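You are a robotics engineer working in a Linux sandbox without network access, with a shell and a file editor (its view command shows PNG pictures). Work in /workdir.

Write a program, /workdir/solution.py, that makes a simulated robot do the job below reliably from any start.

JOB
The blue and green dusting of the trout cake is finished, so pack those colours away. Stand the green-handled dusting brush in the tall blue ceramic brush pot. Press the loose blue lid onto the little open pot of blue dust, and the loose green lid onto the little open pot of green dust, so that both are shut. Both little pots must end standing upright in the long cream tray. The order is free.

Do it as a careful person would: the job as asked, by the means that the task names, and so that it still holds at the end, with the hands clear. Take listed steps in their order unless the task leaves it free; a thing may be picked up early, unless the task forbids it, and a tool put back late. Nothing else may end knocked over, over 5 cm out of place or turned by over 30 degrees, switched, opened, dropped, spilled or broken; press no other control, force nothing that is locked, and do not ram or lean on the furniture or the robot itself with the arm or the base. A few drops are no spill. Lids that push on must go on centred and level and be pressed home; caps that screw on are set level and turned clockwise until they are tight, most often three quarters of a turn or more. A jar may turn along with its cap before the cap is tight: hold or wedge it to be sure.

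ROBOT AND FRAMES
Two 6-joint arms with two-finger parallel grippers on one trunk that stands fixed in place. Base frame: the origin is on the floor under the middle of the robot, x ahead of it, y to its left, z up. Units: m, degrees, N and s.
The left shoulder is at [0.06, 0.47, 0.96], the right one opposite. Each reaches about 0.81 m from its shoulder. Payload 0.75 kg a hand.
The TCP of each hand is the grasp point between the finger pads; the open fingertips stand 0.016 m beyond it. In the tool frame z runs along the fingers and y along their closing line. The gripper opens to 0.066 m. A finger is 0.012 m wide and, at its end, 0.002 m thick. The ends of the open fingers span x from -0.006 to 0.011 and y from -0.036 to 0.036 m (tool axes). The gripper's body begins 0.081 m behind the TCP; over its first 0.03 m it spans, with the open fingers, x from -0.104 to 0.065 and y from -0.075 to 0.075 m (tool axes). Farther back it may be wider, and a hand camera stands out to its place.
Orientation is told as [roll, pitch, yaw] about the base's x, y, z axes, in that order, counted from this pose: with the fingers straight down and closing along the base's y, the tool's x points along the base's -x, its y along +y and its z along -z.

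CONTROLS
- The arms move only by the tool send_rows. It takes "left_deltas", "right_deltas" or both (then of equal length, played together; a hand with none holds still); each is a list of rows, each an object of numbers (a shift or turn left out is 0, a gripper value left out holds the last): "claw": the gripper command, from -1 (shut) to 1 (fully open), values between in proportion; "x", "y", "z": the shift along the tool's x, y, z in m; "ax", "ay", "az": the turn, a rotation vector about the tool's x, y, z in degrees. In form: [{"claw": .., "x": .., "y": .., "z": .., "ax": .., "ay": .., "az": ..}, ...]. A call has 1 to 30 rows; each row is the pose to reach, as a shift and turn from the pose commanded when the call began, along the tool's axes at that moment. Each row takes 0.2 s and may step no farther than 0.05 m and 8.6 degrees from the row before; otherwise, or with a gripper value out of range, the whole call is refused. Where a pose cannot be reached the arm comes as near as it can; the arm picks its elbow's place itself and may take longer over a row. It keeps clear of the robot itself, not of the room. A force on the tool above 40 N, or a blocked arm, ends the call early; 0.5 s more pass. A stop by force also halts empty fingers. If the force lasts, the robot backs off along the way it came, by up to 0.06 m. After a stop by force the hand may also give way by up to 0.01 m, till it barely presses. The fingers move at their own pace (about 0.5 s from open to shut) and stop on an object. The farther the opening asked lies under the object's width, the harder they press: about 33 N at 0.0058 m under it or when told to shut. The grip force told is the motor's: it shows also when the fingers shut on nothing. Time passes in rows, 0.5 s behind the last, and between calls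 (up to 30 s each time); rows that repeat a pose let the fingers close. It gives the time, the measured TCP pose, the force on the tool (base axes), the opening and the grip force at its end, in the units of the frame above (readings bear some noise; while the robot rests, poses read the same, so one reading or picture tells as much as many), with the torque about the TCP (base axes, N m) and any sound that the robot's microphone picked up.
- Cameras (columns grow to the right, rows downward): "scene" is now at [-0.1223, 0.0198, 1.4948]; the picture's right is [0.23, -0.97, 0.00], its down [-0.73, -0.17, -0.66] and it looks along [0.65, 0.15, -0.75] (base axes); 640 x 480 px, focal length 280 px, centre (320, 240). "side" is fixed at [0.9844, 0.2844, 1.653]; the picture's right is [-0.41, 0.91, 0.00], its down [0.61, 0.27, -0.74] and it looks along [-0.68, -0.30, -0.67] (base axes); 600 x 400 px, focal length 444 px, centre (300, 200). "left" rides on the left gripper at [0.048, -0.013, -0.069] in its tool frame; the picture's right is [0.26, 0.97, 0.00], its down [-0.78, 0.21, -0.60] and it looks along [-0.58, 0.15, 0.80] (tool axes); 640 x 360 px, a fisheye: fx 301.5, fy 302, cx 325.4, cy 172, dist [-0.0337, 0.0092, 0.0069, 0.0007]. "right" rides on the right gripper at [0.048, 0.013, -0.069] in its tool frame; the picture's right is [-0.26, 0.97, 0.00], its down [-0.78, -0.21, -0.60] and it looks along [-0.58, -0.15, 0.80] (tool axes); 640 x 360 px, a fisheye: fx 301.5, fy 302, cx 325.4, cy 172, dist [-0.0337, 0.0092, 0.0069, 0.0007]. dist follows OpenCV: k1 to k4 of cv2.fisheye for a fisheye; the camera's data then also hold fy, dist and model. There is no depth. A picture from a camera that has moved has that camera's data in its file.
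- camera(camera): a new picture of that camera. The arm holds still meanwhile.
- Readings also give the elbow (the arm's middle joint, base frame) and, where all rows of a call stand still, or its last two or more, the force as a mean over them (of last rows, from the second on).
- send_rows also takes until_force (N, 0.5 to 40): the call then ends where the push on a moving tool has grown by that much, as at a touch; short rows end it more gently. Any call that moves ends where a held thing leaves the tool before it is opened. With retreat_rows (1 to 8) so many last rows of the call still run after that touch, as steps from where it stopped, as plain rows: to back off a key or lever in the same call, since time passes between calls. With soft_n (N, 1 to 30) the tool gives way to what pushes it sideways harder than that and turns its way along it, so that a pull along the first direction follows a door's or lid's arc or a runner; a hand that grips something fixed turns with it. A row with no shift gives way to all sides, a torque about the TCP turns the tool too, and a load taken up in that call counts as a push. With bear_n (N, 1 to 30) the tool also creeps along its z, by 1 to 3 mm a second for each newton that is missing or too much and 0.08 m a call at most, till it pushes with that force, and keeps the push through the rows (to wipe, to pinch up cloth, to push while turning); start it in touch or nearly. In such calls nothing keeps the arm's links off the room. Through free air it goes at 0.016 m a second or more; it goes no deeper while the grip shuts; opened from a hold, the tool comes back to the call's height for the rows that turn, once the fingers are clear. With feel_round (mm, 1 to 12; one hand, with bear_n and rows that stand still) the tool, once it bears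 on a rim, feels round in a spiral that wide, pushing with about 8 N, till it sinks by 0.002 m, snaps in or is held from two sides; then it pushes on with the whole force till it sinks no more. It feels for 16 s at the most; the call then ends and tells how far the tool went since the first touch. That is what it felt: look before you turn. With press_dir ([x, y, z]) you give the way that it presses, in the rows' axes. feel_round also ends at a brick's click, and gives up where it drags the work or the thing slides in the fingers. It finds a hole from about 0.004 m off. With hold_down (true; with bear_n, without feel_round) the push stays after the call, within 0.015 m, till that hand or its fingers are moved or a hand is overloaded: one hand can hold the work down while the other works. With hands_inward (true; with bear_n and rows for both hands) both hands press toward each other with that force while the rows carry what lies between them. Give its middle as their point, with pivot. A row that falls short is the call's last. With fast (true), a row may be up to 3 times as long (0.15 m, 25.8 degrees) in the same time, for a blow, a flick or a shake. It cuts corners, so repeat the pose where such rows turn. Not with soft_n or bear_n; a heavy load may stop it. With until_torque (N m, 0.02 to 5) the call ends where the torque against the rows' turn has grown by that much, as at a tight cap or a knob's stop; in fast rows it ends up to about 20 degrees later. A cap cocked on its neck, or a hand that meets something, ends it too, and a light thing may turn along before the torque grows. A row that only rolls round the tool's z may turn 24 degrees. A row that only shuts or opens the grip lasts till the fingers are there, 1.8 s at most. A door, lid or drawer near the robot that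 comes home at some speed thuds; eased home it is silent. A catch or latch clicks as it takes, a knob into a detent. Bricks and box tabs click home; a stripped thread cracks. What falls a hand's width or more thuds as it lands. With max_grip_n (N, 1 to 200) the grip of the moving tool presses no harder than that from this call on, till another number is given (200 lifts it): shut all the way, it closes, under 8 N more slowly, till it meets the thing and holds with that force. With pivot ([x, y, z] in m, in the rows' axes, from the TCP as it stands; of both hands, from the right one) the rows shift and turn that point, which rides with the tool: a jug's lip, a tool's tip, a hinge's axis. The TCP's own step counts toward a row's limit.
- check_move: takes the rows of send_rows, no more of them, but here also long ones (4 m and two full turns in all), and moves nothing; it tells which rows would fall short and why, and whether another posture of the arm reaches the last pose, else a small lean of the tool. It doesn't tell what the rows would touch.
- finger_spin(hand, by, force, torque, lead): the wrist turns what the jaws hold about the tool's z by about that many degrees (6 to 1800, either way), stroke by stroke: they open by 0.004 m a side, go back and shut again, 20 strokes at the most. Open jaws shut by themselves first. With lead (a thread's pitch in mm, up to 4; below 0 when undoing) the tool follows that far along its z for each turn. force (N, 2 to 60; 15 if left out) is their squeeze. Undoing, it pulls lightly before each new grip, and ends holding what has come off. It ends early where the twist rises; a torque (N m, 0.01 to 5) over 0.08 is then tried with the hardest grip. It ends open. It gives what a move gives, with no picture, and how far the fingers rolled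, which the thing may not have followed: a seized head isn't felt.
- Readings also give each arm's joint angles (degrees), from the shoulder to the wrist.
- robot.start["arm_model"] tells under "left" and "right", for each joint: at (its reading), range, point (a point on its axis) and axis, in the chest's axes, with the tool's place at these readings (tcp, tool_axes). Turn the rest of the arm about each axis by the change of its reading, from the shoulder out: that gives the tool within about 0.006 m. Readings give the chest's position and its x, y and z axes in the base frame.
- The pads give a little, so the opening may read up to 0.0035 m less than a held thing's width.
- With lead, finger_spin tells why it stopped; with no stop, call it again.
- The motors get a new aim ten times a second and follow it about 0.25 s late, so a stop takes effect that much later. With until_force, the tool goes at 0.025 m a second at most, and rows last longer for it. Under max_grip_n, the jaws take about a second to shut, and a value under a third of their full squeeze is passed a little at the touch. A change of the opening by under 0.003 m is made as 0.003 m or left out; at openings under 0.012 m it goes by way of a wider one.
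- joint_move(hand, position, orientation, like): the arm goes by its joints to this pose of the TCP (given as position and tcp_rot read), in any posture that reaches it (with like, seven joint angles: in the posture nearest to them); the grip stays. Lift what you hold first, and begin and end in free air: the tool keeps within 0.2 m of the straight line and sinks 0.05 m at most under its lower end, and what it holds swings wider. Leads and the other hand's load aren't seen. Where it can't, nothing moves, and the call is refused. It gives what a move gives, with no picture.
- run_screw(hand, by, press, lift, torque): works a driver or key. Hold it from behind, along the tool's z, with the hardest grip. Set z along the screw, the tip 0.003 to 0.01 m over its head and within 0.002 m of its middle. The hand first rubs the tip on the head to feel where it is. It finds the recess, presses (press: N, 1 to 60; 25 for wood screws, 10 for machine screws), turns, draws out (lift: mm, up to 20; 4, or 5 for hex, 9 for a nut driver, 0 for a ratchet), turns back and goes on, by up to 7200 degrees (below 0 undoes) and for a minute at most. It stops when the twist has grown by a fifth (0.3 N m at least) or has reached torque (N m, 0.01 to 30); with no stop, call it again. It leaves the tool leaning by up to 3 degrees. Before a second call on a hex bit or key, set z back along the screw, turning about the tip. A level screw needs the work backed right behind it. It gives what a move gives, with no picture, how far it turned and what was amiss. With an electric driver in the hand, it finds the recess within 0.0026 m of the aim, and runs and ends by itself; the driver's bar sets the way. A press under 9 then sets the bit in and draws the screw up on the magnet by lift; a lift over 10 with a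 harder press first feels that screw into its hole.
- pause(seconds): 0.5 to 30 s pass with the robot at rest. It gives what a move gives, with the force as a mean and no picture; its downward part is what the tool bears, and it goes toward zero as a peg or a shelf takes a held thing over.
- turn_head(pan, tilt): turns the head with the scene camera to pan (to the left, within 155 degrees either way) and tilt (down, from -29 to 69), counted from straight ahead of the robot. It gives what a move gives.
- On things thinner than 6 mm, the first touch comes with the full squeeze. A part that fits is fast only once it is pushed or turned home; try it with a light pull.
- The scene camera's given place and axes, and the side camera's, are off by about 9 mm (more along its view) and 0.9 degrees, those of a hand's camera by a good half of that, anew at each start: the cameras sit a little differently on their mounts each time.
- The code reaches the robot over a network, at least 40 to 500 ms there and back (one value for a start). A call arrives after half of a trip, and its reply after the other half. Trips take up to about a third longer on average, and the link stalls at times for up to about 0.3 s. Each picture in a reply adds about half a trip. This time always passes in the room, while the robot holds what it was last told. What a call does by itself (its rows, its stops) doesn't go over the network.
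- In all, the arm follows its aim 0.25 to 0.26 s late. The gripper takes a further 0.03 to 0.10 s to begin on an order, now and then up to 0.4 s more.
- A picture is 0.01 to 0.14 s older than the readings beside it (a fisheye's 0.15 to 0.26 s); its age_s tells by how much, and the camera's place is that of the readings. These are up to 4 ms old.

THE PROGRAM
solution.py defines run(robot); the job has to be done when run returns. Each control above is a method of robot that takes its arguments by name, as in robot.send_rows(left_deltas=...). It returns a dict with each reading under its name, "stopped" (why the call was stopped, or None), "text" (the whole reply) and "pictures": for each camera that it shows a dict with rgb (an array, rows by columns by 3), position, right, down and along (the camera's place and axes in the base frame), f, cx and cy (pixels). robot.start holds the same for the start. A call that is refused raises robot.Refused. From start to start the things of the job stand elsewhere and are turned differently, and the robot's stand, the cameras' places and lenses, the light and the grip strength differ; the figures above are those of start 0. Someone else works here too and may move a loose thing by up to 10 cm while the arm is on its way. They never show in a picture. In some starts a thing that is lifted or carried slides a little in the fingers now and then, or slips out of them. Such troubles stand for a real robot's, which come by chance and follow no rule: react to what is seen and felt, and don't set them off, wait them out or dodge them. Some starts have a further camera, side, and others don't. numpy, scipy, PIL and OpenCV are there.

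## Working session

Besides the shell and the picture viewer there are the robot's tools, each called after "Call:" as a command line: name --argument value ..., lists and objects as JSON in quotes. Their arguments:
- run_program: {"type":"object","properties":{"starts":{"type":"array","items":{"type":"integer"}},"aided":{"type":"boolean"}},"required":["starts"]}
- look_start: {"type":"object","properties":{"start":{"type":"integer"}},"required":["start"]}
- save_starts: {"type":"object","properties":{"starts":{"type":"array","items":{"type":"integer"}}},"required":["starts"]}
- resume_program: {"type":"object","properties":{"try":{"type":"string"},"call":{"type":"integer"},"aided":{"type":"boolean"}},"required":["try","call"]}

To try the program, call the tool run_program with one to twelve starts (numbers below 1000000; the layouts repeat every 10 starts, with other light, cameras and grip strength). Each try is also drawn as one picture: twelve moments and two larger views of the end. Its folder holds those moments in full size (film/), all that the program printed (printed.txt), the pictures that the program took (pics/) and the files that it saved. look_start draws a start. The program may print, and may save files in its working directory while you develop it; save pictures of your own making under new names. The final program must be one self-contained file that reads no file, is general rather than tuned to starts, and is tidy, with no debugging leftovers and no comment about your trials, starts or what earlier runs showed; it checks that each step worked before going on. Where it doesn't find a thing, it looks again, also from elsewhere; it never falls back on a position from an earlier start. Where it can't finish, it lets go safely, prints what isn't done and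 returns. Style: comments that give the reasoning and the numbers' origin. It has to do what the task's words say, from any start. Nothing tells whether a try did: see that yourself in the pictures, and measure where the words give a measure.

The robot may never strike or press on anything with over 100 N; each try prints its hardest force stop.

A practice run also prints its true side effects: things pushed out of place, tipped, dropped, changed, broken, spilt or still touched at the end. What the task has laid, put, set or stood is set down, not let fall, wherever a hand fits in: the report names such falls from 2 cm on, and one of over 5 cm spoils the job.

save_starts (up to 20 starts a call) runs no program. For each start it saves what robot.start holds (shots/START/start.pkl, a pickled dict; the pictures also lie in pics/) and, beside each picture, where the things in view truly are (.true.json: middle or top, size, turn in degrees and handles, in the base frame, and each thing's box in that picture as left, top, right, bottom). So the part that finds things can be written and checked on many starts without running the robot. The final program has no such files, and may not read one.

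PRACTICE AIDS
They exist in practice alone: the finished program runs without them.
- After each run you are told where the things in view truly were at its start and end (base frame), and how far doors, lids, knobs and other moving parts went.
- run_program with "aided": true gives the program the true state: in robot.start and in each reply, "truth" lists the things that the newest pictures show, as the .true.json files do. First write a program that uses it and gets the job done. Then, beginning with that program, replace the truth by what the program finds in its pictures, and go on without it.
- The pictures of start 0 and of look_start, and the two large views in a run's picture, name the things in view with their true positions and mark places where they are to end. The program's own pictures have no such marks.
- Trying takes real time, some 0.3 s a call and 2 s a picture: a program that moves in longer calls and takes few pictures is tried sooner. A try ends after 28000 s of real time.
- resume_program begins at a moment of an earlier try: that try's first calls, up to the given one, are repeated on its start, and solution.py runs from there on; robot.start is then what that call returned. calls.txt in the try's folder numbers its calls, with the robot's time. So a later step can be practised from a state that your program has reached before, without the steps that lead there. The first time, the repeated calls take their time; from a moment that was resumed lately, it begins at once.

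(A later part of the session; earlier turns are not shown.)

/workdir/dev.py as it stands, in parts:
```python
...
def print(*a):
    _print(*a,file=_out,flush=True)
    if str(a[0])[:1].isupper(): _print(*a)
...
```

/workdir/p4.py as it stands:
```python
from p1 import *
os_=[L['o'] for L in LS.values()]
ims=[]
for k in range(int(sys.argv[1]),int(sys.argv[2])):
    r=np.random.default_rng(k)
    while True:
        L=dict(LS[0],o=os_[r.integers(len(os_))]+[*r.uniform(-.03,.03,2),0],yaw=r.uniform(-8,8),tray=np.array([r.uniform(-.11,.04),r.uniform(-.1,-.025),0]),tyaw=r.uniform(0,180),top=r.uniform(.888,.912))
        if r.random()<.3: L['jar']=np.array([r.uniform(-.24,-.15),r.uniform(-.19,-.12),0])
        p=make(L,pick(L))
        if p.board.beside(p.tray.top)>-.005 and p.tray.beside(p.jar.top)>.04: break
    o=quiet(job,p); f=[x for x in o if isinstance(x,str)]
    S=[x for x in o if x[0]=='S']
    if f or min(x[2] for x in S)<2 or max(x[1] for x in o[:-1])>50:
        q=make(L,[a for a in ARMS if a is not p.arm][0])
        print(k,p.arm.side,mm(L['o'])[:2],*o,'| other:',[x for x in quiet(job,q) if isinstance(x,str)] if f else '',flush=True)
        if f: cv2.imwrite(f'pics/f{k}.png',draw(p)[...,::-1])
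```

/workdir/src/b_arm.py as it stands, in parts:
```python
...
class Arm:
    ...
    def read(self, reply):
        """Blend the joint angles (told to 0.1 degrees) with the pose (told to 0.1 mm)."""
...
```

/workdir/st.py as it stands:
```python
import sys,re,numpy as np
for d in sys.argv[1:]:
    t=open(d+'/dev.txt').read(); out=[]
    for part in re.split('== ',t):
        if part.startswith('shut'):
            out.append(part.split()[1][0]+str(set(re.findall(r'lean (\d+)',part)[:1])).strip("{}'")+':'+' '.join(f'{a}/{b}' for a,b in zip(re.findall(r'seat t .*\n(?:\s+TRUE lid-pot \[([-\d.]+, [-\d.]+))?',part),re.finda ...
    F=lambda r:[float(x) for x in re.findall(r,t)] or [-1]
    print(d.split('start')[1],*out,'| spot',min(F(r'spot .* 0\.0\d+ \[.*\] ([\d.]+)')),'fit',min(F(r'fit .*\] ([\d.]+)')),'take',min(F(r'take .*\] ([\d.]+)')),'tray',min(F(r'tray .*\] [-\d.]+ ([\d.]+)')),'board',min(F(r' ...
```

Call:
run_program --starts '[417,517,537,475,445,465,406,496]'

```text
start 417: the program ran to its end; ended at 481 s after 227 calls; force stops 0; side effects: none; picture: runs/041_start417/film.png
truly, at the start (base frame, m): dusting brush middle [0.337, -0.531, 0.897], turned 0.0 degrees; brush pot middle [0.335, -0.668, 0.943], turned 87.0 degrees; blue dust pot middle [0.579, -0.512, 0.952], turned 54.0 degrees; pot tray top [0.579, -0.57, 0.893], turned 12.0 degrees; green dust pot middle [0.546, -0.424, 0.952], turned 28.0 degrees; teal pot lid middle [0.371, 0.406, 0.918], turned 87.0 degrees; teal dust pot middle [0.371, 0.406, 0.904], turned 87.0 degrees; white pot lid middle [0.368, 0.327, 0.918], turned 87.0 degrees; white dust pot middle [0.368, 0.327, 0.904], turned 87.0 degrees; green pot lid middle [0.496, -0.39, 0.941], turned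 87.0 degrees; yellow pot lid middle [0.364, 0.247, 0.918], turned 87.0 degrees; yellow dust pot middle [0.364, 0.247, 0.904], turned 87.0 degrees; ramekin middle [0.555, 0.478, 0.913], turned 87.0 degrees; blue pot lid middle [0.603, -0.465, 0.941], turned 87.0 degrees; sponge middle [0.559, 0.348, 0.906]; trout cake middle [0.587, -0.277, 0.978], turned 112.0 degrees
truly, at the end (base frame, m): dusting brush middle [0.355, -0.672, 0.987], turned -115.0 degrees; brush pot middle [0.335, -0.668, 0.943], turned 88.0 degrees; blue dust pot middle [0.575, -0.596, 0.908], turned 6.0 degrees; pot tray top [0.579, -0.57, 0.893], turned 12.0 degrees; green dust pot middle [0.63, -0.576, 0.908], turned -18.0 degrees; teal pot lid middle [0.371, 0.406, 0.918], turned 87.0 degrees; teal dust pot middle [0.371, 0.406, 0.904], turned 87.0 degrees; white pot lid middle [0.368, 0.327, 0.918], turned 87.0 degrees; white dust pot middle [0.368, 0.327, 0.904], turned 87.0 degrees; yellow pot lid middle [0.364, 0.247, 0.918], turned 87.0 degrees; yellow dust pot middle [0.364, 0.247, 0.904], turned 87.0 degrees; ramekin middle [0.555, 0.478, 0.913], turned 87.0 degrees; blue pot lid middle [0.575, -0.596, 0.922], turned 53.0 degrees; sponge middle [0.559, 0.348, 0.906]; pot tray middle [0.579, -0.57, 0.897], turned 12.0 degrees; trout cake middle [0.587, -0.276, 0.978], turned 113.0 degrees
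truly, parts that move: wooden turntable turns from 0 (shut) to 360 (open) degrees: -0 at the start, -0.2 to 0.5 on the way, 0.5 at the end
Both pots are shut and stand in the tray; the brush stands in its pot.

start 517: the program ran to its end; ended at 523 s after 236 calls; force stops 0; side effects: none; picture: runs/041_start517/film.png
truly, at the start (base frame, m): dusting brush middle [0.337, -0.531, 0.899], turned 0.0 degrees; brush pot middle [0.335, -0.668, 0.944], turned 87.0 degrees; blue dust pot middle [0.579, -0.512, 0.954], turned 54.0 degrees; pot tray top [0.579, -0.57, 0.895], turned 12.0 degrees; green dust pot middle [0.546, -0.424, 0.954], turned 28.0 degrees; teal pot lid middle [0.372, 0.406, 0.92], turned 87.0 degrees; teal dust pot middle [0.372, 0.406, 0.906], turned 87.0 degrees; white pot lid middle [0.368, 0.326, 0.92], turned 87.0 degrees; white dust pot middle [0.368, 0.326, 0.906], turned 87.0 degrees; green pot lid middle [0.496, -0.39, 0.943], turned 87.0 degrees; yellow pot lid middle [0.364, 0.247, 0.92], turned 87.0 degrees; yellow dust pot middle [0.364, 0.247, 0.906], turned 87.0 degrees; ramekin middle [0.555, 0.478, 0.915], turned 87.0 degrees; trout cake middle [0.587, -0.277, 0.98], turned 112.0 degrees; sponge middle [0.559, 0.348, 0.908]; wooden turntable middle [0.552, -0.252, 0.919], turned to -0.0 degrees (shut 0.0, open 360.0)
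truly, at the end (base frame, m): dusting brush middle [0.355, -0.673, 0.989], turned -117.0 degrees; brush pot middle [0.335, -0.668, 0.944], turned 87.0 degrees; blue dust pot middle [0.576, -0.598, 0.91], turned 6.0 degrees; pot tray top [0.579, -0.57, 0.895], turned 12.0 degrees; green dust pot middle [0.627, -0.579, 0.91], turned -17.0 degrees; teal pot lid middle [0.372, 0.406, 0.92], turned 87.0 degrees; teal dust pot middle [0.372, 0.406, 0.906], turned 87.0 degrees; white pot lid middle [0.368, 0.326, 0.92], turned 87.0 degrees; white dust pot middle [0.368, 0.326, 0.906], turned 87.0 degrees; yellow pot lid middle [0.364, 0.247, 0.92], turned 87.0 degrees; yellow dust pot middle [0.364, 0.247, 0.906], turned 87.0 degrees; ramekin middle [0.555, 0.478, 0.915], turned 87.0 degrees; blue pot lid middle [0.576, -0.598, 0.924], turned 53.0 degrees; sponge middle [0.559, 0.348, 0.908]; pot tray middle [0.579, -0.57, 0.899], turned 12.0 degrees; trout cake middle [0.588, -0.276, 0.98], turned 114.0 degrees
truly, parts that move: wooden turntable turns from 0 (shut) to 360 (open) degrees: -0 at the start, -0 to 1.9 on the way, 1.8 at the end
Both pots are shut and stand in the tray; the brush stands in its pot.

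start 537: the program ran to its end; ended at 511 s after 246 calls; force stops 0; side effects: none; picture: runs/041_start537/film.png
truly, at the start (base frame, m): dusting brush middle [0.337, -0.531, 0.898], turned 0.0 degrees; brush pot middle [0.335, -0.668, 0.944], turned 87.0 degrees; blue dust pot middle [0.579, -0.512, 0.954], turned 54.0 degrees; pot tray top [0.579, -0.57, 0.895], turned 12.0 degrees; green dust pot middle [0.546, -0.424, 0.954], turned 28.0 degrees; teal pot lid middle [0.372, 0.406, 0.919], turned 87.0 degrees; teal dust pot middle [0.372, 0.406, 0.906], turned 87.0 degrees; white pot lid middle [0.368, 0.326, 0.919], turned 87.0 degrees; white dust pot middle [0.368, 0.326, 0.906], turned 87.0 degrees; green pot lid middle [0.496, -0.39, 0.942], turned 87.0 degrees; yellow pot lid middle [0.364, 0.247, 0.919], turned 87.0 degrees; trout cake middle [0.587, -0.277, 0.98], turned 112.0 degrees; yellow dust pot middle [0.364, 0.247, 0.906], turned 87.0 degrees; ramekin middle [0.555, 0.478, 0.915], turned 87.0 degrees; wooden turntable middle [0.552, -0.252, 0.919], turned to -0.0 degrees (shut 0.0, open 360.0); sponge middle [0.559, 0.348, 0.908]
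truly, at the end (base frame, m): dusting brush middle [0.355, -0.674, 0.989], turned -116.0 degrees; brush pot middle [0.335, -0.669, 0.944], turned 88.0 degrees; blue dust pot middle [0.593, -0.59, 0.91], turned 17.0 degrees; pot tray top [0.579, -0.57, 0.895], turned 12.0 degrees; green dust pot middle [0.644, -0.574, 0.91], turned -17.0 degrees; teal pot lid middle [0.372, 0.406, 0.919], turned 87.0 degrees; teal dust pot middle [0.372, 0.406, 0.906], turned 87.0 degrees; white pot lid middle [0.368, 0.326, 0.919], turned 87.0 degrees; white dust pot middle [0.368, 0.326, 0.906], turned 87.0 degrees; yellow pot lid middle [0.364, 0.247, 0.919], turned 87.0 degrees; yellow dust pot middle [0.364, 0.247, 0.906], turned 87.0 degrees; ramekin middle [0.555, 0.478, 0.915], turned 87.0 degrees; sponge middle [0.559, 0.348, 0.908]; blue pot lid middle [0.593, -0.59, 0.923], turned 64.0 degrees; pot tray middle [0.579, -0.57, 0.899], turned 12.0 degrees; trout cake middle [0.588, -0.276, 0.98], turned 114.0 degrees
truly, parts that move: wooden turntable turns from 0 (shut) to 360 (open) degrees: -0 at the start, -0 to 2.3 on the way, 2 at the end
Both pots are shut and stand in the tray; the brush stands in its pot.

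start 475: the program ran to its end; ended at 428 s after 226 calls; force stops 0; side effects: none; picture: runs/041_start475/film.png
truly, at the start (base frame, m): dusting brush middle [0.384, 0.17, 0.904], turned 10.0 degrees; brush pot middle [0.404, 0.034, 0.95], turned 97.0 degrees; blue dust pot middle [0.62, 0.228, 0.96], turned 64.0 degrees; pot tray top [0.664, 0.164, 0.901], turned -34.0 degrees; green dust pot middle [0.573, 0.309, 0.96], turned 38.0 degrees; green pot lid middle [0.518, 0.335, 0.948], turned 97.0 degrees; pink dust pot middle [0.459, -0.236, 0.912], turned 117.0 degrees; trout cake middle [0.589, 0.461, 0.985], turned 122.0 degrees; wooden turntable middle [0.552, 0.48, 0.925], turned to -0.0 degrees (shut 0.0, open 360.0); blue pot lid middle [0.636, 0.278, 0.948], turned 97.0 degrees; cake board middle [0.601, 0.464, 0.94], turned 122.0 degrees; work sheet middle [0.536, -0.202, 0.898], its own corners [[0.716, -0.371, 0.898], [0.641, 0.022, 0.898], [0.356, -0.032, 0.898], [0.431, -0.425, 0.898]], 100% lying open
truly, at the end (base frame, m): dusting brush middle [0.424, 0.032, 0.995], turned -107.0 degrees; brush pot middle [0.404, 0.034, 0.95], turned 97.0 degrees; blue dust pot middle [0.701, 0.147, 0.916], turned 71.0 degrees; pot tray top [0.664, 0.164, 0.901], turned -34.0 degrees; green dust pot middle [0.653, 0.143, 0.916], turned 8.0 degrees; trout cake middle [0.59, 0.463, 0.985], turned 124.0 degrees; wooden turntable middle [0.552, 0.48, 0.925], turned to 2.0 degrees (shut 0.0, open 360.0); cake board middle [0.601, 0.466, 0.94], turned 124.0 degrees; pink dust pot middle [0.459, -0.236, 0.912], turned 117.0 degrees; work sheet middle [0.536, -0.202, 0.898], its own corners [[0.716, -0.371, 0.898], [0.641, 0.022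, 0.898], [0.356, -0.032, 0.898], [0.431, -0.425, 0.898]], 100% lying open
truly, parts that move: wooden turntable turns from 0 (shut) to 360 (open) degrees: -0 at the start, -0 to 2.1 on the way, 2 at the end
Both pots are shut and stand in the tray; the brush stands in its pot.

start 445: the program ran to its end; ended at 421 s after 225 calls; force stops 0; side effects: none; picture: runs/041_start445/film.png
truly, at the start (base frame, m): dusting brush middle [0.34, 0.115, 0.902], turned 10.0 degrees; brush pot middle [0.36, -0.021, 0.948], turned 97.0 degrees; blue dust pot middle [0.576, 0.172, 0.958], turned 64.0 degrees; pot tray top [0.62, 0.108, 0.899], turned -34.0 degrees; green dust pot middle [0.529, 0.253, 0.958], turned 38.0 degrees; green pot lid middle [0.474, 0.279, 0.946], turned 97.0 degrees; pink dust pot middle [0.416, -0.291, 0.91], turned 117.0 degrees; trout cake middle [0.546, 0.406, 0.984], turned 122.0 degrees; wooden turntable middle [0.508, 0.424, 0.923], turned to -0.0 degrees (shut 0.0, open 360.0); cake board middle [0.557, 0.409, 0.938], turned 122.0 degrees; work sheet middle [0.492, -0.257, 0.896], its own corners [[0.672, -0.427, 0.896], [0.597, -0.034, 0.896], [0.312, -0.088, 0.896], [0.387, -0.481, 0.896]], 100% lying open; blue pot lid middle [0.592, 0.223, 0.946], turned 97.0 degrees; mixing dish middle [0.545, -0.236, 0.903], turned 97.0 degrees; pink pot lid middle [0.446, -0.162, 0.899], turned 97.0 degrees
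truly, at the end (base frame, m): dusting brush middle [0.381, -0.023, 0.993], turned -109.0 degrees; brush pot middle [0.36, -0.021, 0.948], turned 97.0 degrees; blue dust pot middle [0.605, 0.092, 0.914], turned 39.0 degrees; pot tray top [0.62, 0.108, 0.899], turned -34.0 degrees; green dust pot middle [0.653, 0.086, 0.914], turned 31.0 degrees; trout cake middle [0.546, 0.406, 0.984], turned 122.0 degrees; wooden turntable middle [0.508, 0.424, 0.923], turned to 0.5 degrees (shut 0.0, open 360.0); pink dust pot middle [0.416, -0.291, 0.91], turned 117.0 degrees; cake board middle [0.557, 0.409, 0.938], turned 122.0 degrees; work sheet middle [0.492, -0.257, 0.896], its own corners [[0.672, -0.427, 0.896], [0.597, -0.034, 0.896], [0.312, -0.088, 0.896], [0.387, -0.481, 0.896]], 100% lying open; black dust pot middle [0.252, 0.797, 0.91], turned 97.0 degrees; mixing dish middle [0.545, -0.236, 0.903], turned 97.0 degrees; pink pot lid middle [0.446, -0.162, 0.899], turned 97.0 degrees
truly, parts that move: wooden turntable turns from 0 (shut) to 360 (open) degrees: -0 at the start, -0 to 1.1 on the way, 0.5 at the end
Both pots are shut and stand in the tray; the brush stands in its pot.

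start 465: the program ran to its end; ended at 477 s after 225 calls; force stops 0; side effects: none; picture: runs/041_start465/film.png
truly, at the start (base frame, m): dusting brush middle [0.34, 0.115, 0.899], turned 10.0 degrees; brush pot middle [0.36, -0.021, 0.945], turned 97.0 degrees; blue dust pot middle [0.576, 0.172, 0.955], turned 64.0 degrees; pot tray top [0.62, 0.108, 0.895], turned -34.0 degrees; green dust pot middle [0.529, 0.253, 0.955], turned 38.0 degrees; green pot lid middle [0.474, 0.279, 0.943], turned 97.0 degrees; trout cake middle [0.546, 0.406, 0.98], turned 122.0 degrees; pink dust pot middle [0.416, -0.291, 0.907], turned 117.0 degrees; wooden turntable middle [0.508, 0.424, 0.919], turned to -0.0 degrees (shut 0.0, open 360.0); cake board middle [0.557, 0.409, 0.934], turned 122.0 degrees; blue pot lid middle [0.592, 0.223, 0.943], turned 97.0 degrees; work sheet middle [0.492, -0.257, 0.893], its own corners [[0.672, -0.427, 0.893], [0.597, -0.034, 0.893], [0.312, -0.088, 0.893], [0.387, -0.481, 0.893]], 100% lying open; mixing dish middle [0.545, -0.236, 0.9], turned 97.0 degrees; pink pot lid middle [0.446, -0.162, 0.895], turned 97.0 degrees
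truly, at the end (base frame, m): dusting brush middle [0.381, -0.023, 0.99], turned -105.0 degrees; brush pot middle [0.36, -0.022, 0.945], turned 97.0 degrees; blue dust pot middle [0.607, 0.087, 0.911], turned 40.0 degrees; pot tray top [0.62, 0.108, 0.895], turned -34.0 degrees; green dust pot middle [0.653, 0.087, 0.911], turned 33.0 degrees; trout cake middle [0.546, 0.406, 0.98], turned 123.0 degrees; wooden turntable middle [0.508, 0.424, 0.919], turned to 1.1 degrees (shut 0.0, open 360.0); pink dust pot middle [0.416, -0.291, 0.907], turned 117.0 degrees; cake board middle [0.557, 0.41, 0.934], turned 123.0 degrees; work sheet middle [0.492, -0.257, 0.893], its own corners [[0.672, -0.427, 0.893], [0.597, -0.034, 0.893], [0.312, -0.088, 0.893], [0.387, -0.481, 0.893]], 100% lying open; black dust pot middle [0.252, 0.797, 0.907], turned 97.0 degrees; mixing dish middle [0.545, -0.236, 0.9], turned 97.0 degrees; pink pot lid middle [0.446, -0.162, 0.895], turned 97.0 degrees
truly, parts that move: wooden turntable turns from 0 (shut) to 360 (open) degrees: -0 at the start, -0.1 to 1.1 on the way, 1.1 at the end
Both pots are shut and stand in the tray; the brush stands in its pot.

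start 406: the program ran to its end; ended at 415 s after 223 calls; force stops 0; side effects: none; picture: runs/041_start406/film.png
truly, at the start (base frame, m): dusting brush middle [0.358, 0.155, 0.904], turned 1.0 degrees; brush pot middle [0.358, 0.018, 0.95], turned 89.0 degrees; blue dust pot middle [0.6, 0.178, 0.96], turned 56.0 degrees; pot tray top [0.543, 0.097, 0.901], turned -159.0 degrees; green dust pot middle [0.565, 0.266, 0.96], turned 30.0 degrees; green pot lid middle [0.515, 0.299, 0.948], turned 89.0 degrees; pink dust pot middle [0.375, -0.258, 0.912], turned 109.0 degrees; trout cake middle [0.603, 0.414, 0.985], turned 114.0 degrees; work sheet middle [0.456, -0.235, 0.898], its own corners [[0.609, -0.428, 0.898], [0.592, -0.029, 0.898], [0.302, -0.041, 0.898], [0.319, -0.441, 0.898]], 100% lying open; blue pot lid middle [0.623, 0.226, 0.948], turned 89.0 degrees; wooden turntable middle [0.568, 0.438, 0.925], turned to -0.0 degrees (shut 0.0, open 360.0); pot tray middle [0.543, 0.097, 0.905], turned -159.0 degrees; cake board middle [0.615, 0.415, 0.94], turned 114.0 degrees; mixing dish middle [0.511, -0.221, 0.905], turned 89.0 degrees; pink pot lid middle [0.423, -0.134, 0.9], turned 89.0 degrees
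truly, at the end (base frame, m): dusting brush middle [0.378, 0.013, 0.995], turned -113.0 degrees; brush pot middle [0.358, 0.017, 0.95], turned 89.0 degrees; blue dust pot middle [0.52, 0.068, 0.916], turned 43.0 degrees; pot tray top [0.543, 0.097, 0.901], turned -159.0 degrees; green dust pot middle [0.472, 0.09, 0.916], turned 10.0 degrees; trout cake middle [0.603, 0.414, 0.985], turned 114.0 degrees; pink dust pot middle [0.375, -0.258, 0.912], turned 109.0 degrees; wooden turntable middle [0.568, 0.438, 0.925], turned to 0.3 degrees (shut 0.0, open 360.0); cake board middle [0.615, 0.416, 0.94], turned 114.0 degrees; work sheet middle [0.456, -0.235, 0.898], its own corners [[0.609, -0.428, 0.898], [0.592, -0.029, 0.898], [0.302, -0.041, 0.898], [0.319, -0.441, 0.898]], 100% lying open; mixing dish middle [0.511, -0.221, 0.905], turned 89.0 degrees
truly, parts that move: wooden turntable turns from 0 (shut) to 360 (open) degrees: -0 at the start, -0 to 0.6 on the way, 0.3 at the end
Both pots are shut and stand in the tray; the brush stands in its pot.

start 496: the program ran to its end; ended at 468 s after 224 calls; force stops 0; side effects: none; picture: runs/041_start496/film.png
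truly, at the start (base frame, m): dusting brush middle [0.358, 0.155, 0.897], turned 1.0 degrees; brush pot middle [0.358, 0.018, 0.943], turned 89.0 degrees; blue dust pot middle [0.6, 0.178, 0.953], turned 56.0 degrees; pot tray top [0.543, 0.097, 0.893], turned -159.0 degrees; green dust pot middle [0.565, 0.266, 0.953], turned 30.0 degrees; pink dust pot middle [0.375, -0.258, 0.905], turned 109.0 degrees; green pot lid middle [0.515, 0.299, 0.941], turned 89.0 degrees; work sheet middle [0.456, -0.235, 0.891], its own corners [[0.609, -0.428, 0.891], [0.592, -0.029, 0.891], [0.302, -0.041, 0.89], [0.319, -0.441, 0.891]], 100% lying open; pot tray middle [0.543, 0.097, 0.897], turned -159.0 degrees; mixing dish middle [0.511, -0.221, 0.898], turned 89.0 degrees; blue pot lid middle [0.623, 0.226, 0.941], turned 89.0 degrees; trout cake middle [0.603, 0.414, 0.978], turned 114.0 degrees; pink pot lid middle [0.423, -0.134, 0.893], turned 89.0 degrees; wooden turntable middle [0.568, 0.438, 0.917], turned to -0.0 degrees (shut 0.0, open 360.0)
truly, at the end (base frame, m): dusting brush middle [0.378, 0.012, 0.988], turned -105.0 degrees; brush pot middle [0.358, 0.017, 0.943], turned 89.0 degrees; blue dust pot middle [0.522, 0.07, 0.909], turned 44.0 degrees; pot tray top [0.543, 0.097, 0.893], turned -159.0 degrees; green dust pot middle [0.474, 0.089, 0.909], turned 6.0 degrees; trout cake middle [0.603, 0.414, 0.978], turned 114.0 degrees; pink dust pot middle [0.375, -0.258, 0.905], turned 109.0 degrees; wooden turntable middle [0.568, 0.438, 0.917], turned to 0.2 degrees (shut 0.0, open 360.0); cake board middle [0.615, 0.416, 0.932], turned 114.0 degrees; work sheet middle [0.456, -0.235, 0.891], its own corners [[0.609, -0.428, 0.891], [0.592, -0.029,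 0.891], [0.302, -0.041, 0.89], [0.319, -0.441, 0.891]], 100% lying open; mixing dish middle [0.511, -0.221, 0.898], turned 89.0 degrees
truly, parts that move: wooden turntable turns from 0 (shut) to 360 (open) degrees: -0 at the start, -0.6 to 0.6 on the way, 0.2 at the end
Both pots are shut and stand in the tray; the brush stands in its pot.
```

```bash
cd /workdir && python3 st.py runs/035_start*
```

```text
Traceback (most recent call last):
  File "/workdir/st.py", line 3, in <module>
    t=open(d+'/dev.txt').read(); out=[]
      ~~~~^^^^^^^^^^^^^^
FileNotFoundError: [Errno 2] No such file or directory: 'runs/035_start*/dev.txt'
```

```bash
cd /workdir && python3 st.py runs/041_start*; ls runs | sed 's/_start.*//' | uniq -c | tail -8; cp -r src src_041; cat src/c_calib.py src/e_big.py
```

```text
406 g10:/25.9 p14 b26:/26.2 p20 | spot 0.6 fit 0.77 take 0.73 tray 0.62 board 0.32 jar 0.62 brush 0.9 [(0), (564), (587)] touch 5
417 g10:/26.4 p25 b10:/25.7 p14 | spot 0.42 fit 0.69 take 0.74 tray 0.39 board 0.28 jar 0.55 brush 0.9 [(494), (542), (0)] touch 5
445 g10:/26.2 p20 b22:/25.9 p20 | spot 0.48 fit 0.74 take 0.77 tray 0.33 board 0.27 jar 0.37 brush 0.91 [(0), (447), (527)] touch 5
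465 g10:/26.2 p20 b23:/25.8 p20 | spot 0.49 fit 0.8 take 0.81 tray 0.43 board 0.22 jar 0.35 brush 0.92 [(3), (552), (584)] touch 5
475 g11:/26.1 p25 b30:/25.7 p20 | spot 0.55 fit 0.74 take 0.67 tray 0.51 board 0.34 jar 0.63 brush 0.92 [(0), (514), (507)] touch 5
496 g10:/27.0 p25 b26:/26.1 p14 | spot 0.52 fit 0.85 take 0.74 tray 0.65 board 0.32 jar 0.61 brush 0.91 [(0), (632), (639)] touch 5
517 g11:/26.8 p25 b11:/28.1 /26.1 p14 | spot 0.4 fit 0.72 take 0.85 tray 0.36 board 0.29 jar 0.55 brush 0.89 [(472), (511), (0)] touch 5
537 g11:/28.7 /28.8 /27.1 p25 b10:/25.9 p25 | spot 0.4 fit 0.71 take 0.76 tray 0.36 board 0.28 jar 0.57 brush 0.88 [(479), (546), (0)] touch 5
      3 028
     12 029
      2 030
      4 031
     12 032
     12 033
      4 034
      8 041
# ---------------------------------------------------------------------------- calibration

# The three straight edges in a finger's outline, measured in the hand cameras' pictures: from, to
# (mm in the tool frame, y counted from half the opening), samples, and the side where the room is.
FINGER_EDGES = [((-2.36, 0.0, 16.3), (-22.65, 5.64, -40.0), 24, 1),
                ((-2.36, 0.0, 16.3), (7.54, 0.0, 16.25), 6, -1),
                ((7.54, 1.93, 16.25), (13.78, 15.65, -15.0), 16, -1)]


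def finger_outline(opening):
    """Points on both fingers' edges, points a little farther along, and the room's side."""
    points, ahead, sides = [], [], []
    for finger in (-1, 1):
        for start, end, count, side in FINGER_EDGES:
            start, end = ((np.array(p) / 1000 + [0, opening / 2, 0]) * [1, finger, 1] for p in (start, end))
            along = unit(end - start)
            points.append(np.linspace(start + along * 0.002, end - along * 0.002, count))
            ahead.append(points[-1] + along * 0.0005)
            sides.append(np.full(count, -side * finger))
    return np.concatenate(points), np.concatenate(ahead), np.concatenate(sides)


def finger_pixels(arm, view, mount):
    """The fingers' outline in a picture, with normals that point into the room."""
    points, ahead, sides = finger_outline(view.opening)
    view.axes, view.place = arm.camera_on_tool(mount)
    pixels = view.project(points)
    return pixels, unit(view.project(ahead) - pixels)[:, ::-1] * [1, -1] * sides[:, None]


def mask_fingers(arm, view):
    """Mark the wedge that each finger hides, and the corners outside the lens's circle of 318 px."""
    height, width = view.clear.shape
    view.clear[:] = 1
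    for outline in finger_pixels(arm, view, arm.mount)[0].reshape(2, -1, 2):
        pad, end, back = np.split(outline, np.cumsum([edge[2] for edge in FINGER_EDGES[:2]]))
        side = -width if back[-1, 0] < end[0, 0] else 2 * width
        foot = pad[-1] + unit(pad[-1] - pad[0]) * height
        # The knuckle stands out by up to 25 px over the end of the finger's back.
        wedge = np.r_[[foot], pad[::-1], end, back, [back[-1] - [0, 25], [side, back[-1, 1] - 25], [side, foot[1]]]]
        cv2.fillPoly(view.clear, [np.round(wedge).astype(np.int32)], 0)
    rows, columns = np.ogrid[:height, :width]
    view.clear[np.hypot(columns - view.middle[0], rows - view.middle[1]) > 318] = 0
    view.clear = cv2.erode(view.clear, np.ones((7, 7), np.uint8))


def calibrate_mount(arm, views):
    """Find how the camera sits on the hand from where it sees the fingers."""
    greys = [np.exp(view.log).mean(2) for view in views]
    span = np.arange(-21, 21.1, 1.5) / 1000  # the mount is off by some 5 mm, most along the view
    shifts = np.stack(np.meshgrid(span, span, span), -1).reshape(-1, 3)
    # In the mean of the pictures of the open hand, the room is evenly light and the fingers stay dark.
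    mean = cv2.GaussianBlur(np.mean([grey for view, grey in zip(views, greys) if view.opening > 0.06], 0), (0, 0), 2)
    _, normals = finger_pixels(arm, views[-1], np.zeros(6))
    pixels = views[-1].project(finger_outline(views[-1].opening)[0] - shifts[:, None])
    contrast = (sample(mean, pixels + 3 * normals) - sample(mean, pixels - 3 * normals)).sum(1)
    mount = np.r_[shifts[contrast.argmax()] * 1000, 0, 0, 0]

    def misses(mount, found):
        out = [mount / [5, 5, 5, 0.4, 0.4, 0.4]]  # the mount's stated errors, in mm and degrees
        for view, (edges, rise) in zip(views, found):
            pixels, normals = finger_pixels(arm, view, mount)
            out.append(tamed(((pixels - edges) * normals).sum(1)[rise > 25] / (reach / 5)))
        return np.concatenate(out)

    for reach in (12, 8, 4, 2):  # px; edges of under 25 grey levels are a finger before something as dark
        found = [rising_edges(grey, *finger_pixels(arm, view, mount), reach) for view, grey in zip(views, greys)]
        mount = least_squares(misses, mount, args=(found,), max_nfev=12).x
    arm.mount = mount


def matched_rays(views):
    """Features that two pictures share: the pictures' numbers and the rays in each camera."""
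    sift = cv2.SIFT_create(1500, contrastThreshold=0.012)  # low, for the worktop's faint speckles
    features, pairs, rays = [], [], []
    for number, view in enumerate(views):
        keys, looks = sift.detectAndCompute(cv2.cvtColor(view.rgb, cv2.COLOR_RGB2GRAY), view.clear.astype(np.uint8))
        if len(keys) < 10:
            continue
        looks = np.sqrt(looks / looks.sum(1, keepdims=True))
        own = view.own_rays(np.array([key.pt for key in keys]) - 0.25)  # SIFT's upsampling adds 0.25 px
        for other, other_looks, other_rays in features:
            unlike = 1 - looks @ other_looks.T
            best, two = unlike.argmin(1), np.partition(unlike, 1, axis=1)
            # Lowe's ratio test, and each must be the other's best match.
            sure = (two[:, 0] < 0.6 * two[:, 1]) & (unlike.argmin(0)[best] == np.arange(len(best)))
            pairs += [(number, other)] * sure.sum()
            rays += list(zip(own[sure], other_rays[best[sure]]))
        features.append((number, looks, own))
    return np.array(pairs), np.array(rays)


def crossings(cameras, rays, focal):
    """How far (px) pairs of rays miss each other; the height where they meet, and its error per px."""
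    a, b = np.einsum("npij,npj->pni", cameras[..., :3], rays)
    base, normal = cameras[:, 1, :, 3] - cameras[:, 0, :, 3], np.cross(a, b)
    across_a, across_b = np.cross(base, a), np.cross(base, b)
    miss = (across_a * b).sum(1) / np.sqrt((across_a ** 2 + across_b ** 2).sum(1) + 1e-12)
    sine = np.linalg.norm(normal, axis=1) + 1e-9
    depth = (across_b * normal).sum(1) / sine ** 2
    return np.array([miss * focal, cameras[:, 0, 2, 3] + depth * a[:, 2], abs(depth) / sine / focal + 1e-6])


# Sigmas of the six joints' errors and of the hand's two tilts: the lasting part, and the play from
# pose to pose. The waist's offset only turns the whole scene, so each arm keeps to what it saw itself.
OFFSET_SIGMAS = np.radians([0, 0.7, 0.7, 3, 3, 3, 0.2, 0.2])
PLAY_SIGMAS = np.radians([0.04, 0.06, 0.06, 0.1, 0.1, 0.1, 0, 0])


def calibrate_joints(arm, views):
    """Find the joints' offsets, and return the worktop's height.

    With the right offsets the rays to a feature meet, and the worktop's speckles lie level.
    """
    pairs, rays = matched_rays(views)
    if len(pairs) < 100:
        raise Trouble("the hand's pictures have too little in common to calibrate the arm")
    count, focal = len(views), views[0].focal[0]
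    # From the unknowns (in sigmas; the last one is the worktop's height) to each picture's eight errors.
    spread = np.c_[np.tile(np.diag(OFFSET_SIGMAS), (count, 1)), np.diag(np.tile(PLAY_SIGMAS, count)),
                   np.zeros(8 * count)].reshape(count, 8, -1)

    def cameras(errors):
        poses = []
        for view, arm.offsets in zip(views, errors):
            arm.locate(view)
            poses.append(np.c_[view.axes, view.place])
        return np.array(poses)[pairs]

    x = np.zeros(spread.shape[2])
    prior = np.diag(np.r_[np.ones(len(x) - 1), 1e-6])
    for sigma in (20, 10, 5, 3, 2, 1, 0.7, 0.6, 0.5, 0.4, 0.4, 0.4):  # px; Gauss-Newton, ever stricter on outliers
        base = cameras(spread @ x)
        miss, height, error = now = crossings(base, rays, focal)
        slopes = np.zeros((2, len(pairs), count, 8))
        for joint in range(8):
            nudged = cameras(spread @ x + 1e-6 * np.eye(8)[joint])
            for end in (0, 1):
                mixed = base.copy()
                mixed[:, end] = nudged[:, end]
                change = crossings(mixed, rays, focal) - now
                slopes[:, np.arange(len(pairs)), pairs[:, end], joint] = change[:2] / 1e-6
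        slopes = slopes.reshape(2, len(pairs), -1) @ spread.reshape(8 * count, -1)
        slopes[1, :, -1] = -1
        # Once the rays meet, the commonest height near the guess is the worktop's.
        on_top = (abs(miss) < 1.5) & (error < 0.01) & (abs(height - TOP_GUESS) < 0.04) & (sigma < 1)
        if sigma == 0.7:
            if on_top.sum() < 20:
                raise Trouble("the worktop was not found in the hand's pictures")
            counts, levels = np.histogram(height[on_top], 20)
            x[-1] = levels[counts.argmax():][:2].mean()
        on_top &= abs(height - x[-1]) < 0.008 * sigma + error
        misses = np.r_[miss, ((height - x[-1]) / error)[on_top]] / sigma
        slopes = np.r_[slopes[0], (slopes[1] / error[:, None])[on_top]] / sigma
        weighted = slopes.T / (1 + misses ** 2 / 4) ** 2
        x -= np.linalg.solve(weighted @ slopes + prior, weighted @ misses + prior @ x)
    cameras(spread @ x)
    arm.offsets = OFFSET_SIGMAS * x[:8]
    return x[-1]



# ---------------------------------------------------------------------------- board, tray, brush and its pot

# The things' measured sizes. Heights count from the worktop.
BOARD_SIZE = (0.508, 0.378)
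TRAY_SIZE, TRAY_HEIGHT, TRAY_FLOOR = (0.215, 0.115), 0.014, 0.004
JAR_RADIUS, JAR_HEIGHT, JAR_FLOOR = 0.035, 0.105, 0.009
BRUSH_LENGTH, HANDLE_LENGTH, HANDLE_HEIGHT = 0.205, 0.125, 0.005


class Block:
    """A level rectangle, grown by radius, that fills the room from the worktop up to its top."""

    def __init__(self, top, yaw=0.0, size=(0.0, 0.0), radius=0.0):
        self.top, self.yaw, self.half, self.radius = top, yaw, np.array(size) / 2, radius
        self.axes = turn(UP, yaw)

    def beside(self, points):
        """How far outside its outline points lie, seen from above; negative inside."""
        out = abs((points - self.top) @ self.axes[:, :2]) - self.half
        return np.linalg.norm(out.clip(0), axis=-1) + out.max(-1).clip(None, 0) - self.radius

    def distance(self, points):
        beside, above = self.beside(points), points[..., 2] - self.top[2]
        return np.hypot(beside.clip(0), above.clip(0)) + np.maximum(beside, above).clip(None, 0)

    def hides(self, view, points):
        """Whether the lines of sight to points pass through it, or within 6 mm: its place is no surer."""
        rays = view.place - points
        rays = rays * (self.top[2] - points[..., 2:]) / rays[..., 2:]
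        return np.any([self.beside(points + rays * share) < 0.006 for share in np.linspace(0, 1, 5)], axis=0)


def level_map(feature, views, grid, blocks=()):
    """The mean of a feature over the views that see each grid point; and whether any does."""
    total, count = 0, 0
    for view in views:
        seen = view.sees(grid)
        for block in blocks:
            seen &= ~block.hides(view, grid)
        seen = ndimage.binary_erosion(seen, iterations=2)
        if seen.any():
            total = total + feature(sample(view.log, view.project(grid)), seen) * seen[..., None]
            count = count + seen[..., None]
    if not np.any(count):
        raise Trouble("no picture shows the place")
    return np.dstack([total / np.maximum(count, 1), count > 0]).astype(np.float32)


def best_match(field, grid, stamp, reach, yaws, allowed=True):
    """Slide and turn a stamp (a function of its own x and y) over a map: best middle, yaw and score."""
    offsets = square_grid(np.zeros(3), reach, grid[1, 0, 0] - grid[0, 0, 0])
    field = np.pad(field, [(len(offsets) // 2,) * 2] * 2 + [(0, 0)])

    def match(yaw):
        scores = cv2.matchTemplate(field, stamp(offsets @ turn(UP, yaw)).astype(np.float32), cv2.TM_CCORR)
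        scores = scores * allowed
        return scores.max(), yaw, scores.argmax()

    _, rough, _ = max(map(match, yaws))
    score, yaw, cell = max(map(match, rough + np.linspace(-0.75, 0.75, 7) * (yaws[1] - yaws[0])))
    return grid.reshape(-1, 3)[cell], yaw, score


def find_rectangle(views, grid, size, walled=False, blocks=(), yaws=np.arange(0, 180, 2), allowed=True):
    """The board or (walled) the tray: a pale rectangle at the grid's height, and how well (0 to 1) it shows."""
    shape, step = Block(np.zeros(3), size=size), grid[1, 0, 0] - grid[0, 0, 0]

    def edges_paleness_grooves(log, seen):
        # White and cream differ most from beige in blue. The tray's edge is fainter than the board's.
        blue = cv2.GaussianBlur(log[..., 2], (0, 0), 0.6)
        slope = np.dstack(np.gradient(blue))
        slope /= np.maximum(np.linalg.norm(slope, axis=2, keepdims=True), 0.06 if walled else 0.15)
        pale = (blue - np.percentile(blue[seen], 40)) / 0.25 - 0.4  # most of what is seen is worktop
        groove = ndimage.black_tophat(log.mean(2), 5) / 0.08 - 0.3
        return np.dstack([slope, pale.clip(0, 1), groove.clip(0, 1)])

    def stamp(points):
        # Hidden parts don't count; parts in sight that lack their edge count against. The tray is
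        # told from a paper's corner by being pale inside only, and by the shade on its walls.
        beside = shape.beside(points)
        bands = np.clip(1 - abs(beside) / step, 0, 1), beside < -0.02, abs(beside - 0.015) < 0.007, abs(beside) < 0.014
        line, inside, outside, wall = (band / band.sum() for band in bands)
        return np.dstack([unit(-np.dstack(np.gradient(beside))) * line[..., None], walled * (0.6 * inside - outside),
                          walled * 2 * wall, -0.1 * line - walled * (0.6 * inside + 0.5 * line)])

    field = level_map(edges_paleness_grooves, views, grid, blocks)
    middle, yaw, score = best_match(field, grid, stamp, np.hypot(*size) / 2 + 0.022, yaws, allowed)
    return Block(middle, yaw, size), score


def jar_scores(view, _, feet):
    """How much (0 to 1) the upper half of a cylinder over each foot point is bluer than what is round it.

    Both flanks and the far rim must show. Differences are used, since a colour cast can turn its blue grey.
    """
    away = unit((feet - view.place) * [1, 1, 0])[..., None, None, :]
    angles = np.radians([[-100] * 4, [-45, -15, 15, 45], [100] * 4])[..., None]
    flank = [0.06, 0.075, 0.09, 0.1]
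    middles = feet[..., None, None, :] + UP * np.array([flank, [JAR_HEIGHT - 0.001] * 4, flank])[..., None]
    spokes = JAR_RADIUS * (away * np.cos(angles) + np.cross(UP, away) * np.sin(angles))
    core, inside, outside = (sample(view.log, view.project(middles + spokes * share)) for share in (0.3, 0.84, 1.12))
    edge = np.clip((inside - outside) @ [-1, 0, 1] / 0.3, 0, 1).mean(-1).min(-1)
    hue = np.clip(tint(core - outside, "blue") / 0.08, 0, 1).mean((-1, -2))  # the trout is teal, not blue
    return edge * hue * view.sees(feet + UP * 0.08)


def greenness(log):
    return log[..., 1] - (log[..., 0] + log[..., 2]) / 2


def handle_shows(view, end, bristles):
    """Whether the brush's green handle lies there and ends at its ferrule: within 4 mm sideways, 15 mm along."""
    along = HANDLE_LENGTH + np.linspace(-0.033, 0.027, 21)
    across = heading(bristles + 90) * np.linspace(-0.012, 0.012, 13)[:, None]
    green = greenness(sample(view.log, view.project(end + heading(bristles) * along[:, None, None] + across)))
    shows = green[:, 5:8].max(1) - np.minimum(green[:, 0], green[:, -1]) > 0.15
    print('handle', shows.astype(int)) #dev
    return (shows == (along < HANDLE_LENGTH - 0.001)).mean() > 0.75


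def find_brush(views, centre, half, blocks=()):
    """The lying brush: its handle's tip, the heading of its bristles, and how well (0 to 1) it shows."""
    step = 0.002

    def ridges(log, _):
        # Top hats keep only what is thinner than 25 and 45 mm: the green handle, the brown bristles.
        green = ndimage.white_tophat(greenness(log), 13)
        dark = ndimage.black_tophat(log[..., 1], 23)
        return np.dstack([np.clip(green / 0.15 - 0.3, 0, 1), np.clip(dark / 0.4 - 0.4, 0, 1)])

    def stamp(points):
        along, across = points[..., 0] + BRUSH_LENGTH / 2, abs(points[..., 1])

        def patch(first, last, width):
            inside = (along > first) & (along < last) & (across < width / 2)
            return inside / inside.sum()

        # The ferrule is not green, and with the dark tuft it tells which way the brush points.
        green = 0.7 * patch(0, HANDLE_LENGTH, 0.006) - 0.2 * patch(HANDLE_LENGTH, 0.16, 0.006)
        return np.dstack([green, 0.3 * patch(0.178, 0.203, 0.014), 0 * along])

    grid = square_grid(centre, half, step)
    middle, yaw, score = best_match(level_map(ridges, views, grid, blocks), grid, stamp,
                                    BRUSH_LENGTH / 2 + step, np.arange(0, 360, 4))
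    return middle - heading(yaw) * BRUSH_LENGTH / 2, yaw, score
```

```bash
cd /workdir && (timeout 560 python3 p4.py 0 55 > /tmp/a.txt & timeout 560 python3 p4.py 55 110 > /tmp/b.txt; wait); cat /tmp/a.txt /tmp/b.txt
```

```text
0 left [688.1, 254.0] ('L', 26, 0, 9.6) ('S', 54, 11.6, 741, 30) ('L', 38, -40, 7.2) ('S', 42, 7.2, 695, 12) (1, 30) | other: 
8 left [625.2, 137.1] ('L', 18, 0, 9.7) ('S', 58, 5.9, 749, 8) ('L', 34, -34, 3.4) ('S', 46, 3.2, 709, 6) (1, 20) | other: 
13 left [598.3, -32.3] ('L', 34, 0, 9.4) ('S', 34, 9.7, 671, 17) ('L', 58, -39, 6.9) ('S', 58, 11.6, 621, 14) FAIL brush | other: ['FAIL lid blue']
21 left [606.6, 129.8] ('L', 14, 0, 9.8) ('S', 42, 1.2, 691, 6) ('L', 34, -33, 3.2) ('S', 46, -1.2, 713, 22) (1, 30) | other: 
27 left [607.8, 169.3] ('L', 10, 0, 9.8) ('S', 42, 1.2, 680, 6) ('L', 26, -35, 3.1) ('S', 46, -1.2, 716, 6) (1, 30) | other: 
30 left [638.5, 143.0] ('L', 22, 0, 9.6) ('S', 58, 4.6, 749, 8) ('L', 38, -41, 7.3) ('S', 50, 0.1, 726, 18) (1, 30) | other: 
33 left [581.1, -26.5] ('L', 30, 0, 9.5) ('S', 50, 7.4, 676, 5) ('L', 54, -39, 8.0) FAIL stow blue FAIL brush | other: []
38 left [618.0, 171.2] ('L', 14, 0, 9.8) ('S', 38, 7.3, 684, 12) ('L', 30, -39, 5.0) ('S', 58, 8.9, 743, 12) (1, 30) | other: 
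45 left [672.3, 242.6] ('L', 18, 0, 9.7) ('S', 30, 10.7, 624, 6) ('L', 34, -35, 3.7) ('S', 42, 1.2, 698, 6) (1, 30) | other: 
46 left [625.6, 213.4] ('L', 10, 0, 9.8) ('S', 38, 9.0, 680, 12) ('L', 30, -35, 3.5) ('S', 54, 10.5, 738, 32) (1, 30) | other: 
66 left [601.5, -33.5] ('L', 34, -10, 9.4) ('S', 42, 12.0, 701, 24) ('L', 58, -43, 5.4) ('S', 58, 9.6, 694, 12) FAIL brush | other: ['FAIL lid blue']
89 left [688.8, 258.6] ('L', 26, 0, 9.6) ('S', 58, 9.6, 752, 12) ('L', 38, -34, 3.6) ('S', 46, 3.2, 710, 18) (1, 30) | other: 
91 left [637.4, 139.5] ('L', 18, 0, 9.7) ('S', 50, -1.3, 728, 12) ('L', 38, -34, 3.8) FAIL stow blue (1, 30) | other: ['FAIL lid green', 'FAIL stow green', 'FAIL lid blue', 'FAIL stow blue', 'FAIL brush']
100 left [601.8, 135.3] ('L', 18, 0, 9.7) ('S', 46, 0.1, 706, 6) ('L', 34, -33, 3.0) FAIL stow blue (1, 30) | other: ['FAIL lid green', 'FAIL stow green', 'FAIL lid blue', 'FAIL stow blue', 'FAIL brush']
```

```bash
cd /workdir && for r in 021 026 027 029 032 033 034 041; do for d in runs/${r}_start*; do n=$(grep -c Trouble $d/printed.txt); [ "$n" != 0 ] && echo "$d: $(grep Trouble $d/printed.txt | cut -c10-70 | sort | uniq -c | tr -s ' ' | tr '\n' ';' | cut -c1-260)"; done; done
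```

```text
runs/021_start31:  1 the left hand has no room or reach for the blue shut pot.; 2 the left hand has no room or reach for the green shut pot.; 1 the tray was not found.;
runs/021_start32:  3 the brush or its pot is not where it was.;
runs/021_start37:  3 the left hand has no room or reach for the blue shut pot.;
runs/021_start38:  3 the right arm can't reach from the brush to its pot.; 3 the right hand has no room or reach for the blue lid.; 3 the right hand has no room or reach for the green lid.;
runs/026_start32:  1 the brush is not in its pot.;
runs/026_start33:  1 [0.61 0.301 1.039] is out of the left arm's reach.;
runs/026_start37:  2 the blue shut pot was not found.; 2 the green shut pot was not found.;
runs/026_start38:  1 the blue lid would not go on.; 1 the brush or its pot is not where it was.;
runs/026_start48:  3 the blue shut pot was not found.; 1 the hand came down on something that was not there before.;
runs/029_start52:  1 the blue lid would not go on.; 1 the right arm was stopped: stopped in row 4 (right hand): the;
runs/029_start61:  2 the green lid is not between the fingers.; 2 the green lid was not found.; 1 the green lid would not go on.;
runs/029_start65:  2 the blue lid would not go on.;
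runs/033_start95:  2 [0.58 0.174 0.963] is out of the left arm's reach.; 2 [0.58 0.174 0.964] is out of the left arm's reach.; 1 [0.58 0.174 0.992] is out of the left arm's reach.; 1 [0.58 0.174 0.993] is out of the left arm's reach.; 1 [0.581 0.174 0.963] is out of the left ar
runs/033_start98:  4 the green shut pot is not where it was.; 7 the tray was not found.;
```

```bash
cd /workdir && grep -l ' 0.15 \[' runs/0{21,26,27,29,32,33,34,41}_start*/dev.txt; cat > w4.py <<'E'
import re,glob,numpy as np
for f in sorted(glob.glob('runs/0[234]*_start*/dev.txt')):
    if f[5:8] not in ('026','027','029','032','033','034','041'): continue
    t=open(f).read(); out=[]
    for pat in ('the green lid','the blue lid','the green open pot','the blue open pot'):
        P=np.array([eval(m) for m in re.findall(r'(?:spot|fit) '+pat+r' (?:[\d.]+ )?(\[.*?\])',t)])
        if len(P) and np.linalg.norm(P[:,:2]-P[0,:2],axis=1).max()>9: out.append((pat,np.linalg.norm(P[:,:2]-P[0,:2],axis=1).max().round()))
    for pat in ('tray','brush'):
        P=np.array([eval(m) for m in re.findall(r'^'+pat+r' (\[.*?\])',t,re.M)])
        if len(P) and np.linalg.norm(P[:,:2]-P[0,:2],axis=1).max()>9: out.append((pat,np.linalg.norm(P[:,:2]-P[0,:2],axis=1).max().round()))
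    S=[float(x) for x in re.findall(r'slide ([\d.]+)',t)]
    if S and max(S)>1: out.append(('slide',max(S)))
    if out: print(f,[(a,float(b)) for a,b in out])
E
python3 w4.py; ls runs/041_start417; cat runs/029_start61/printed.txt | head
```

```text
runs/021_start30/dev.txt
runs/021_start31/dev.txt
runs/021_start33/dev.txt
runs/021_start38/dev.txt
runs/026_start37/dev.txt
runs/026_start38/dev.txt
runs/026_start48/dev.txt
runs/027_start38/dev.txt
runs/029_start52/dev.txt
runs/029_start61/dev.txt
runs/026_start31/dev.txt [('the blue open pot', 13.0)]
runs/026_start32/dev.txt [('the blue open pot', 18.0)]
runs/026_start33/dev.txt [('the blue lid', 10.0), ('the blue open pot', 13.0)]
runs/026_start37/dev.txt [('tray', 61.0)]
runs/026_start38/dev.txt [('the green lid', 55.0)]
runs/026_start40/dev.txt [('the green open pot', 10.0), ('the blue open pot', 11.0)]
runs/026_start48/dev.txt [('the green open pot', 10.0), ('the blue open pot', 21.0), ('tray', 19.0)]
runs/027_start38/dev.txt [('the green lid', 55.0)]
runs/027_start41/dev.txt [('the blue open pot', 14.0)]
runs/027_start42/dev.txt [('the blue open pot', 18.0)]
runs/027_start44/dev.txt [('the blue open pot', 21.0)]
runs/027_start46/dev.txt [('the blue open pot', 13.0)]
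runs/027_start47/dev.txt [('the blue open pot', 9.0)]
runs/027_start48/dev.txt [('the blue open pot', 20.0)]
runs/027_start49/dev.txt [('the blue open pot', 17.0)]
runs/029_start50/dev.txt [('the blue open pot', 11.0)]
runs/029_start52/dev.txt [('the blue lid', 82.0), ('the blue open pot', 21.0)]
runs/029_start53/dev.txt [('the blue open pot', 14.0)]
runs/029_start54/dev.txt [('the blue open pot', 14.0)]
runs/029_start56/dev.txt [('the blue open pot', 16.0)]
runs/029_start57/dev.txt [('the blue open pot', 13.0)]
runs/029_start59/dev.txt [('the blue open pot', 22.0)]
runs/029_start60/dev.txt [('the blue open pot', 13.0)]
runs/029_start61/dev.txt [('the green lid', 68.0), ('the green open pot', 22.0), ('the blue open pot', 12.0)]
runs/029_start65/dev.txt [('the blue open pot', 9.0)]
runs/032_start71/dev.txt [('the blue open pot', 20.0)]
runs/032_start72/dev.txt [('the green open pot', 10.0), ('the blue open pot', 16.0)]
runs/032_start74/dev.txt [('the blue open pot', 19.0)]
runs/032_start79/dev.txt [('the blue open pot', 13.0)]
runs/033_start208/dev.txt [('the blue open pot', 17.0)]
runs/033_start66/dev.txt [('the blue open pot', 13.0)]
runs/033_start80/dev.txt [('the blue open pot', 9.0)]
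runs/033_start81/dev.txt [('the green open pot', 10.0), ('the blue open pot', 21.0)]
runs/033_start82/dev.txt [('the blue open pot', 18.0)]
runs/033_start83/dev.txt [('the blue open pot', 10.0)]
runs/033_start88/dev.txt [('slide', 1.3)]
runs/033_start95/dev.txt [('the blue open pot', 20.0)]
runs/033_start98/dev.txt [('tray', 66.0)]
runs/034_start95/dev.txt [('the blue open pot', 20.0), ('tray', 16.0)]
runs/041_start406/dev.txt [('the blue open pot', 17.0)]
runs/041_start417/dev.txt [('the green open pot', 9.0), ('the blue open pot', 15.0)]
runs/041_start445/dev.txt [('the blue open pot', 18.0)]
runs/041_start465/dev.txt [('the blue open pot', 15.0)]
runs/041_start475/dev.txt [('the blue open pot', 22.0)]
runs/041_start496/dev.txt [('the blue open pot', 16.0)]
runs/041_start517/dev.txt [('the green open pot', 10.0), ('the blue open pot', 20.0)]
runs/041_start537/dev.txt [('the green open pot', 15.0), ('the blue open pot', 22.0)]
calls.txt
dev.txt
film
film.png
log.pkl
pics
printed.txt
solution.py
Trouble: the green lid would not go on.
While putting back: the left arm was stopped: stopped in row 7 (left hand): the held thing left the tool; the commanded pose is now the measured one.
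Trouble: the green lid was not found.
Trouble: the green lid is not between the fingers.
Trouble: the green lid was not found.
Trouble: the green lid is not between the fingers.
Both pots are shut and stand in the tray; the brush stands in its pot.
```

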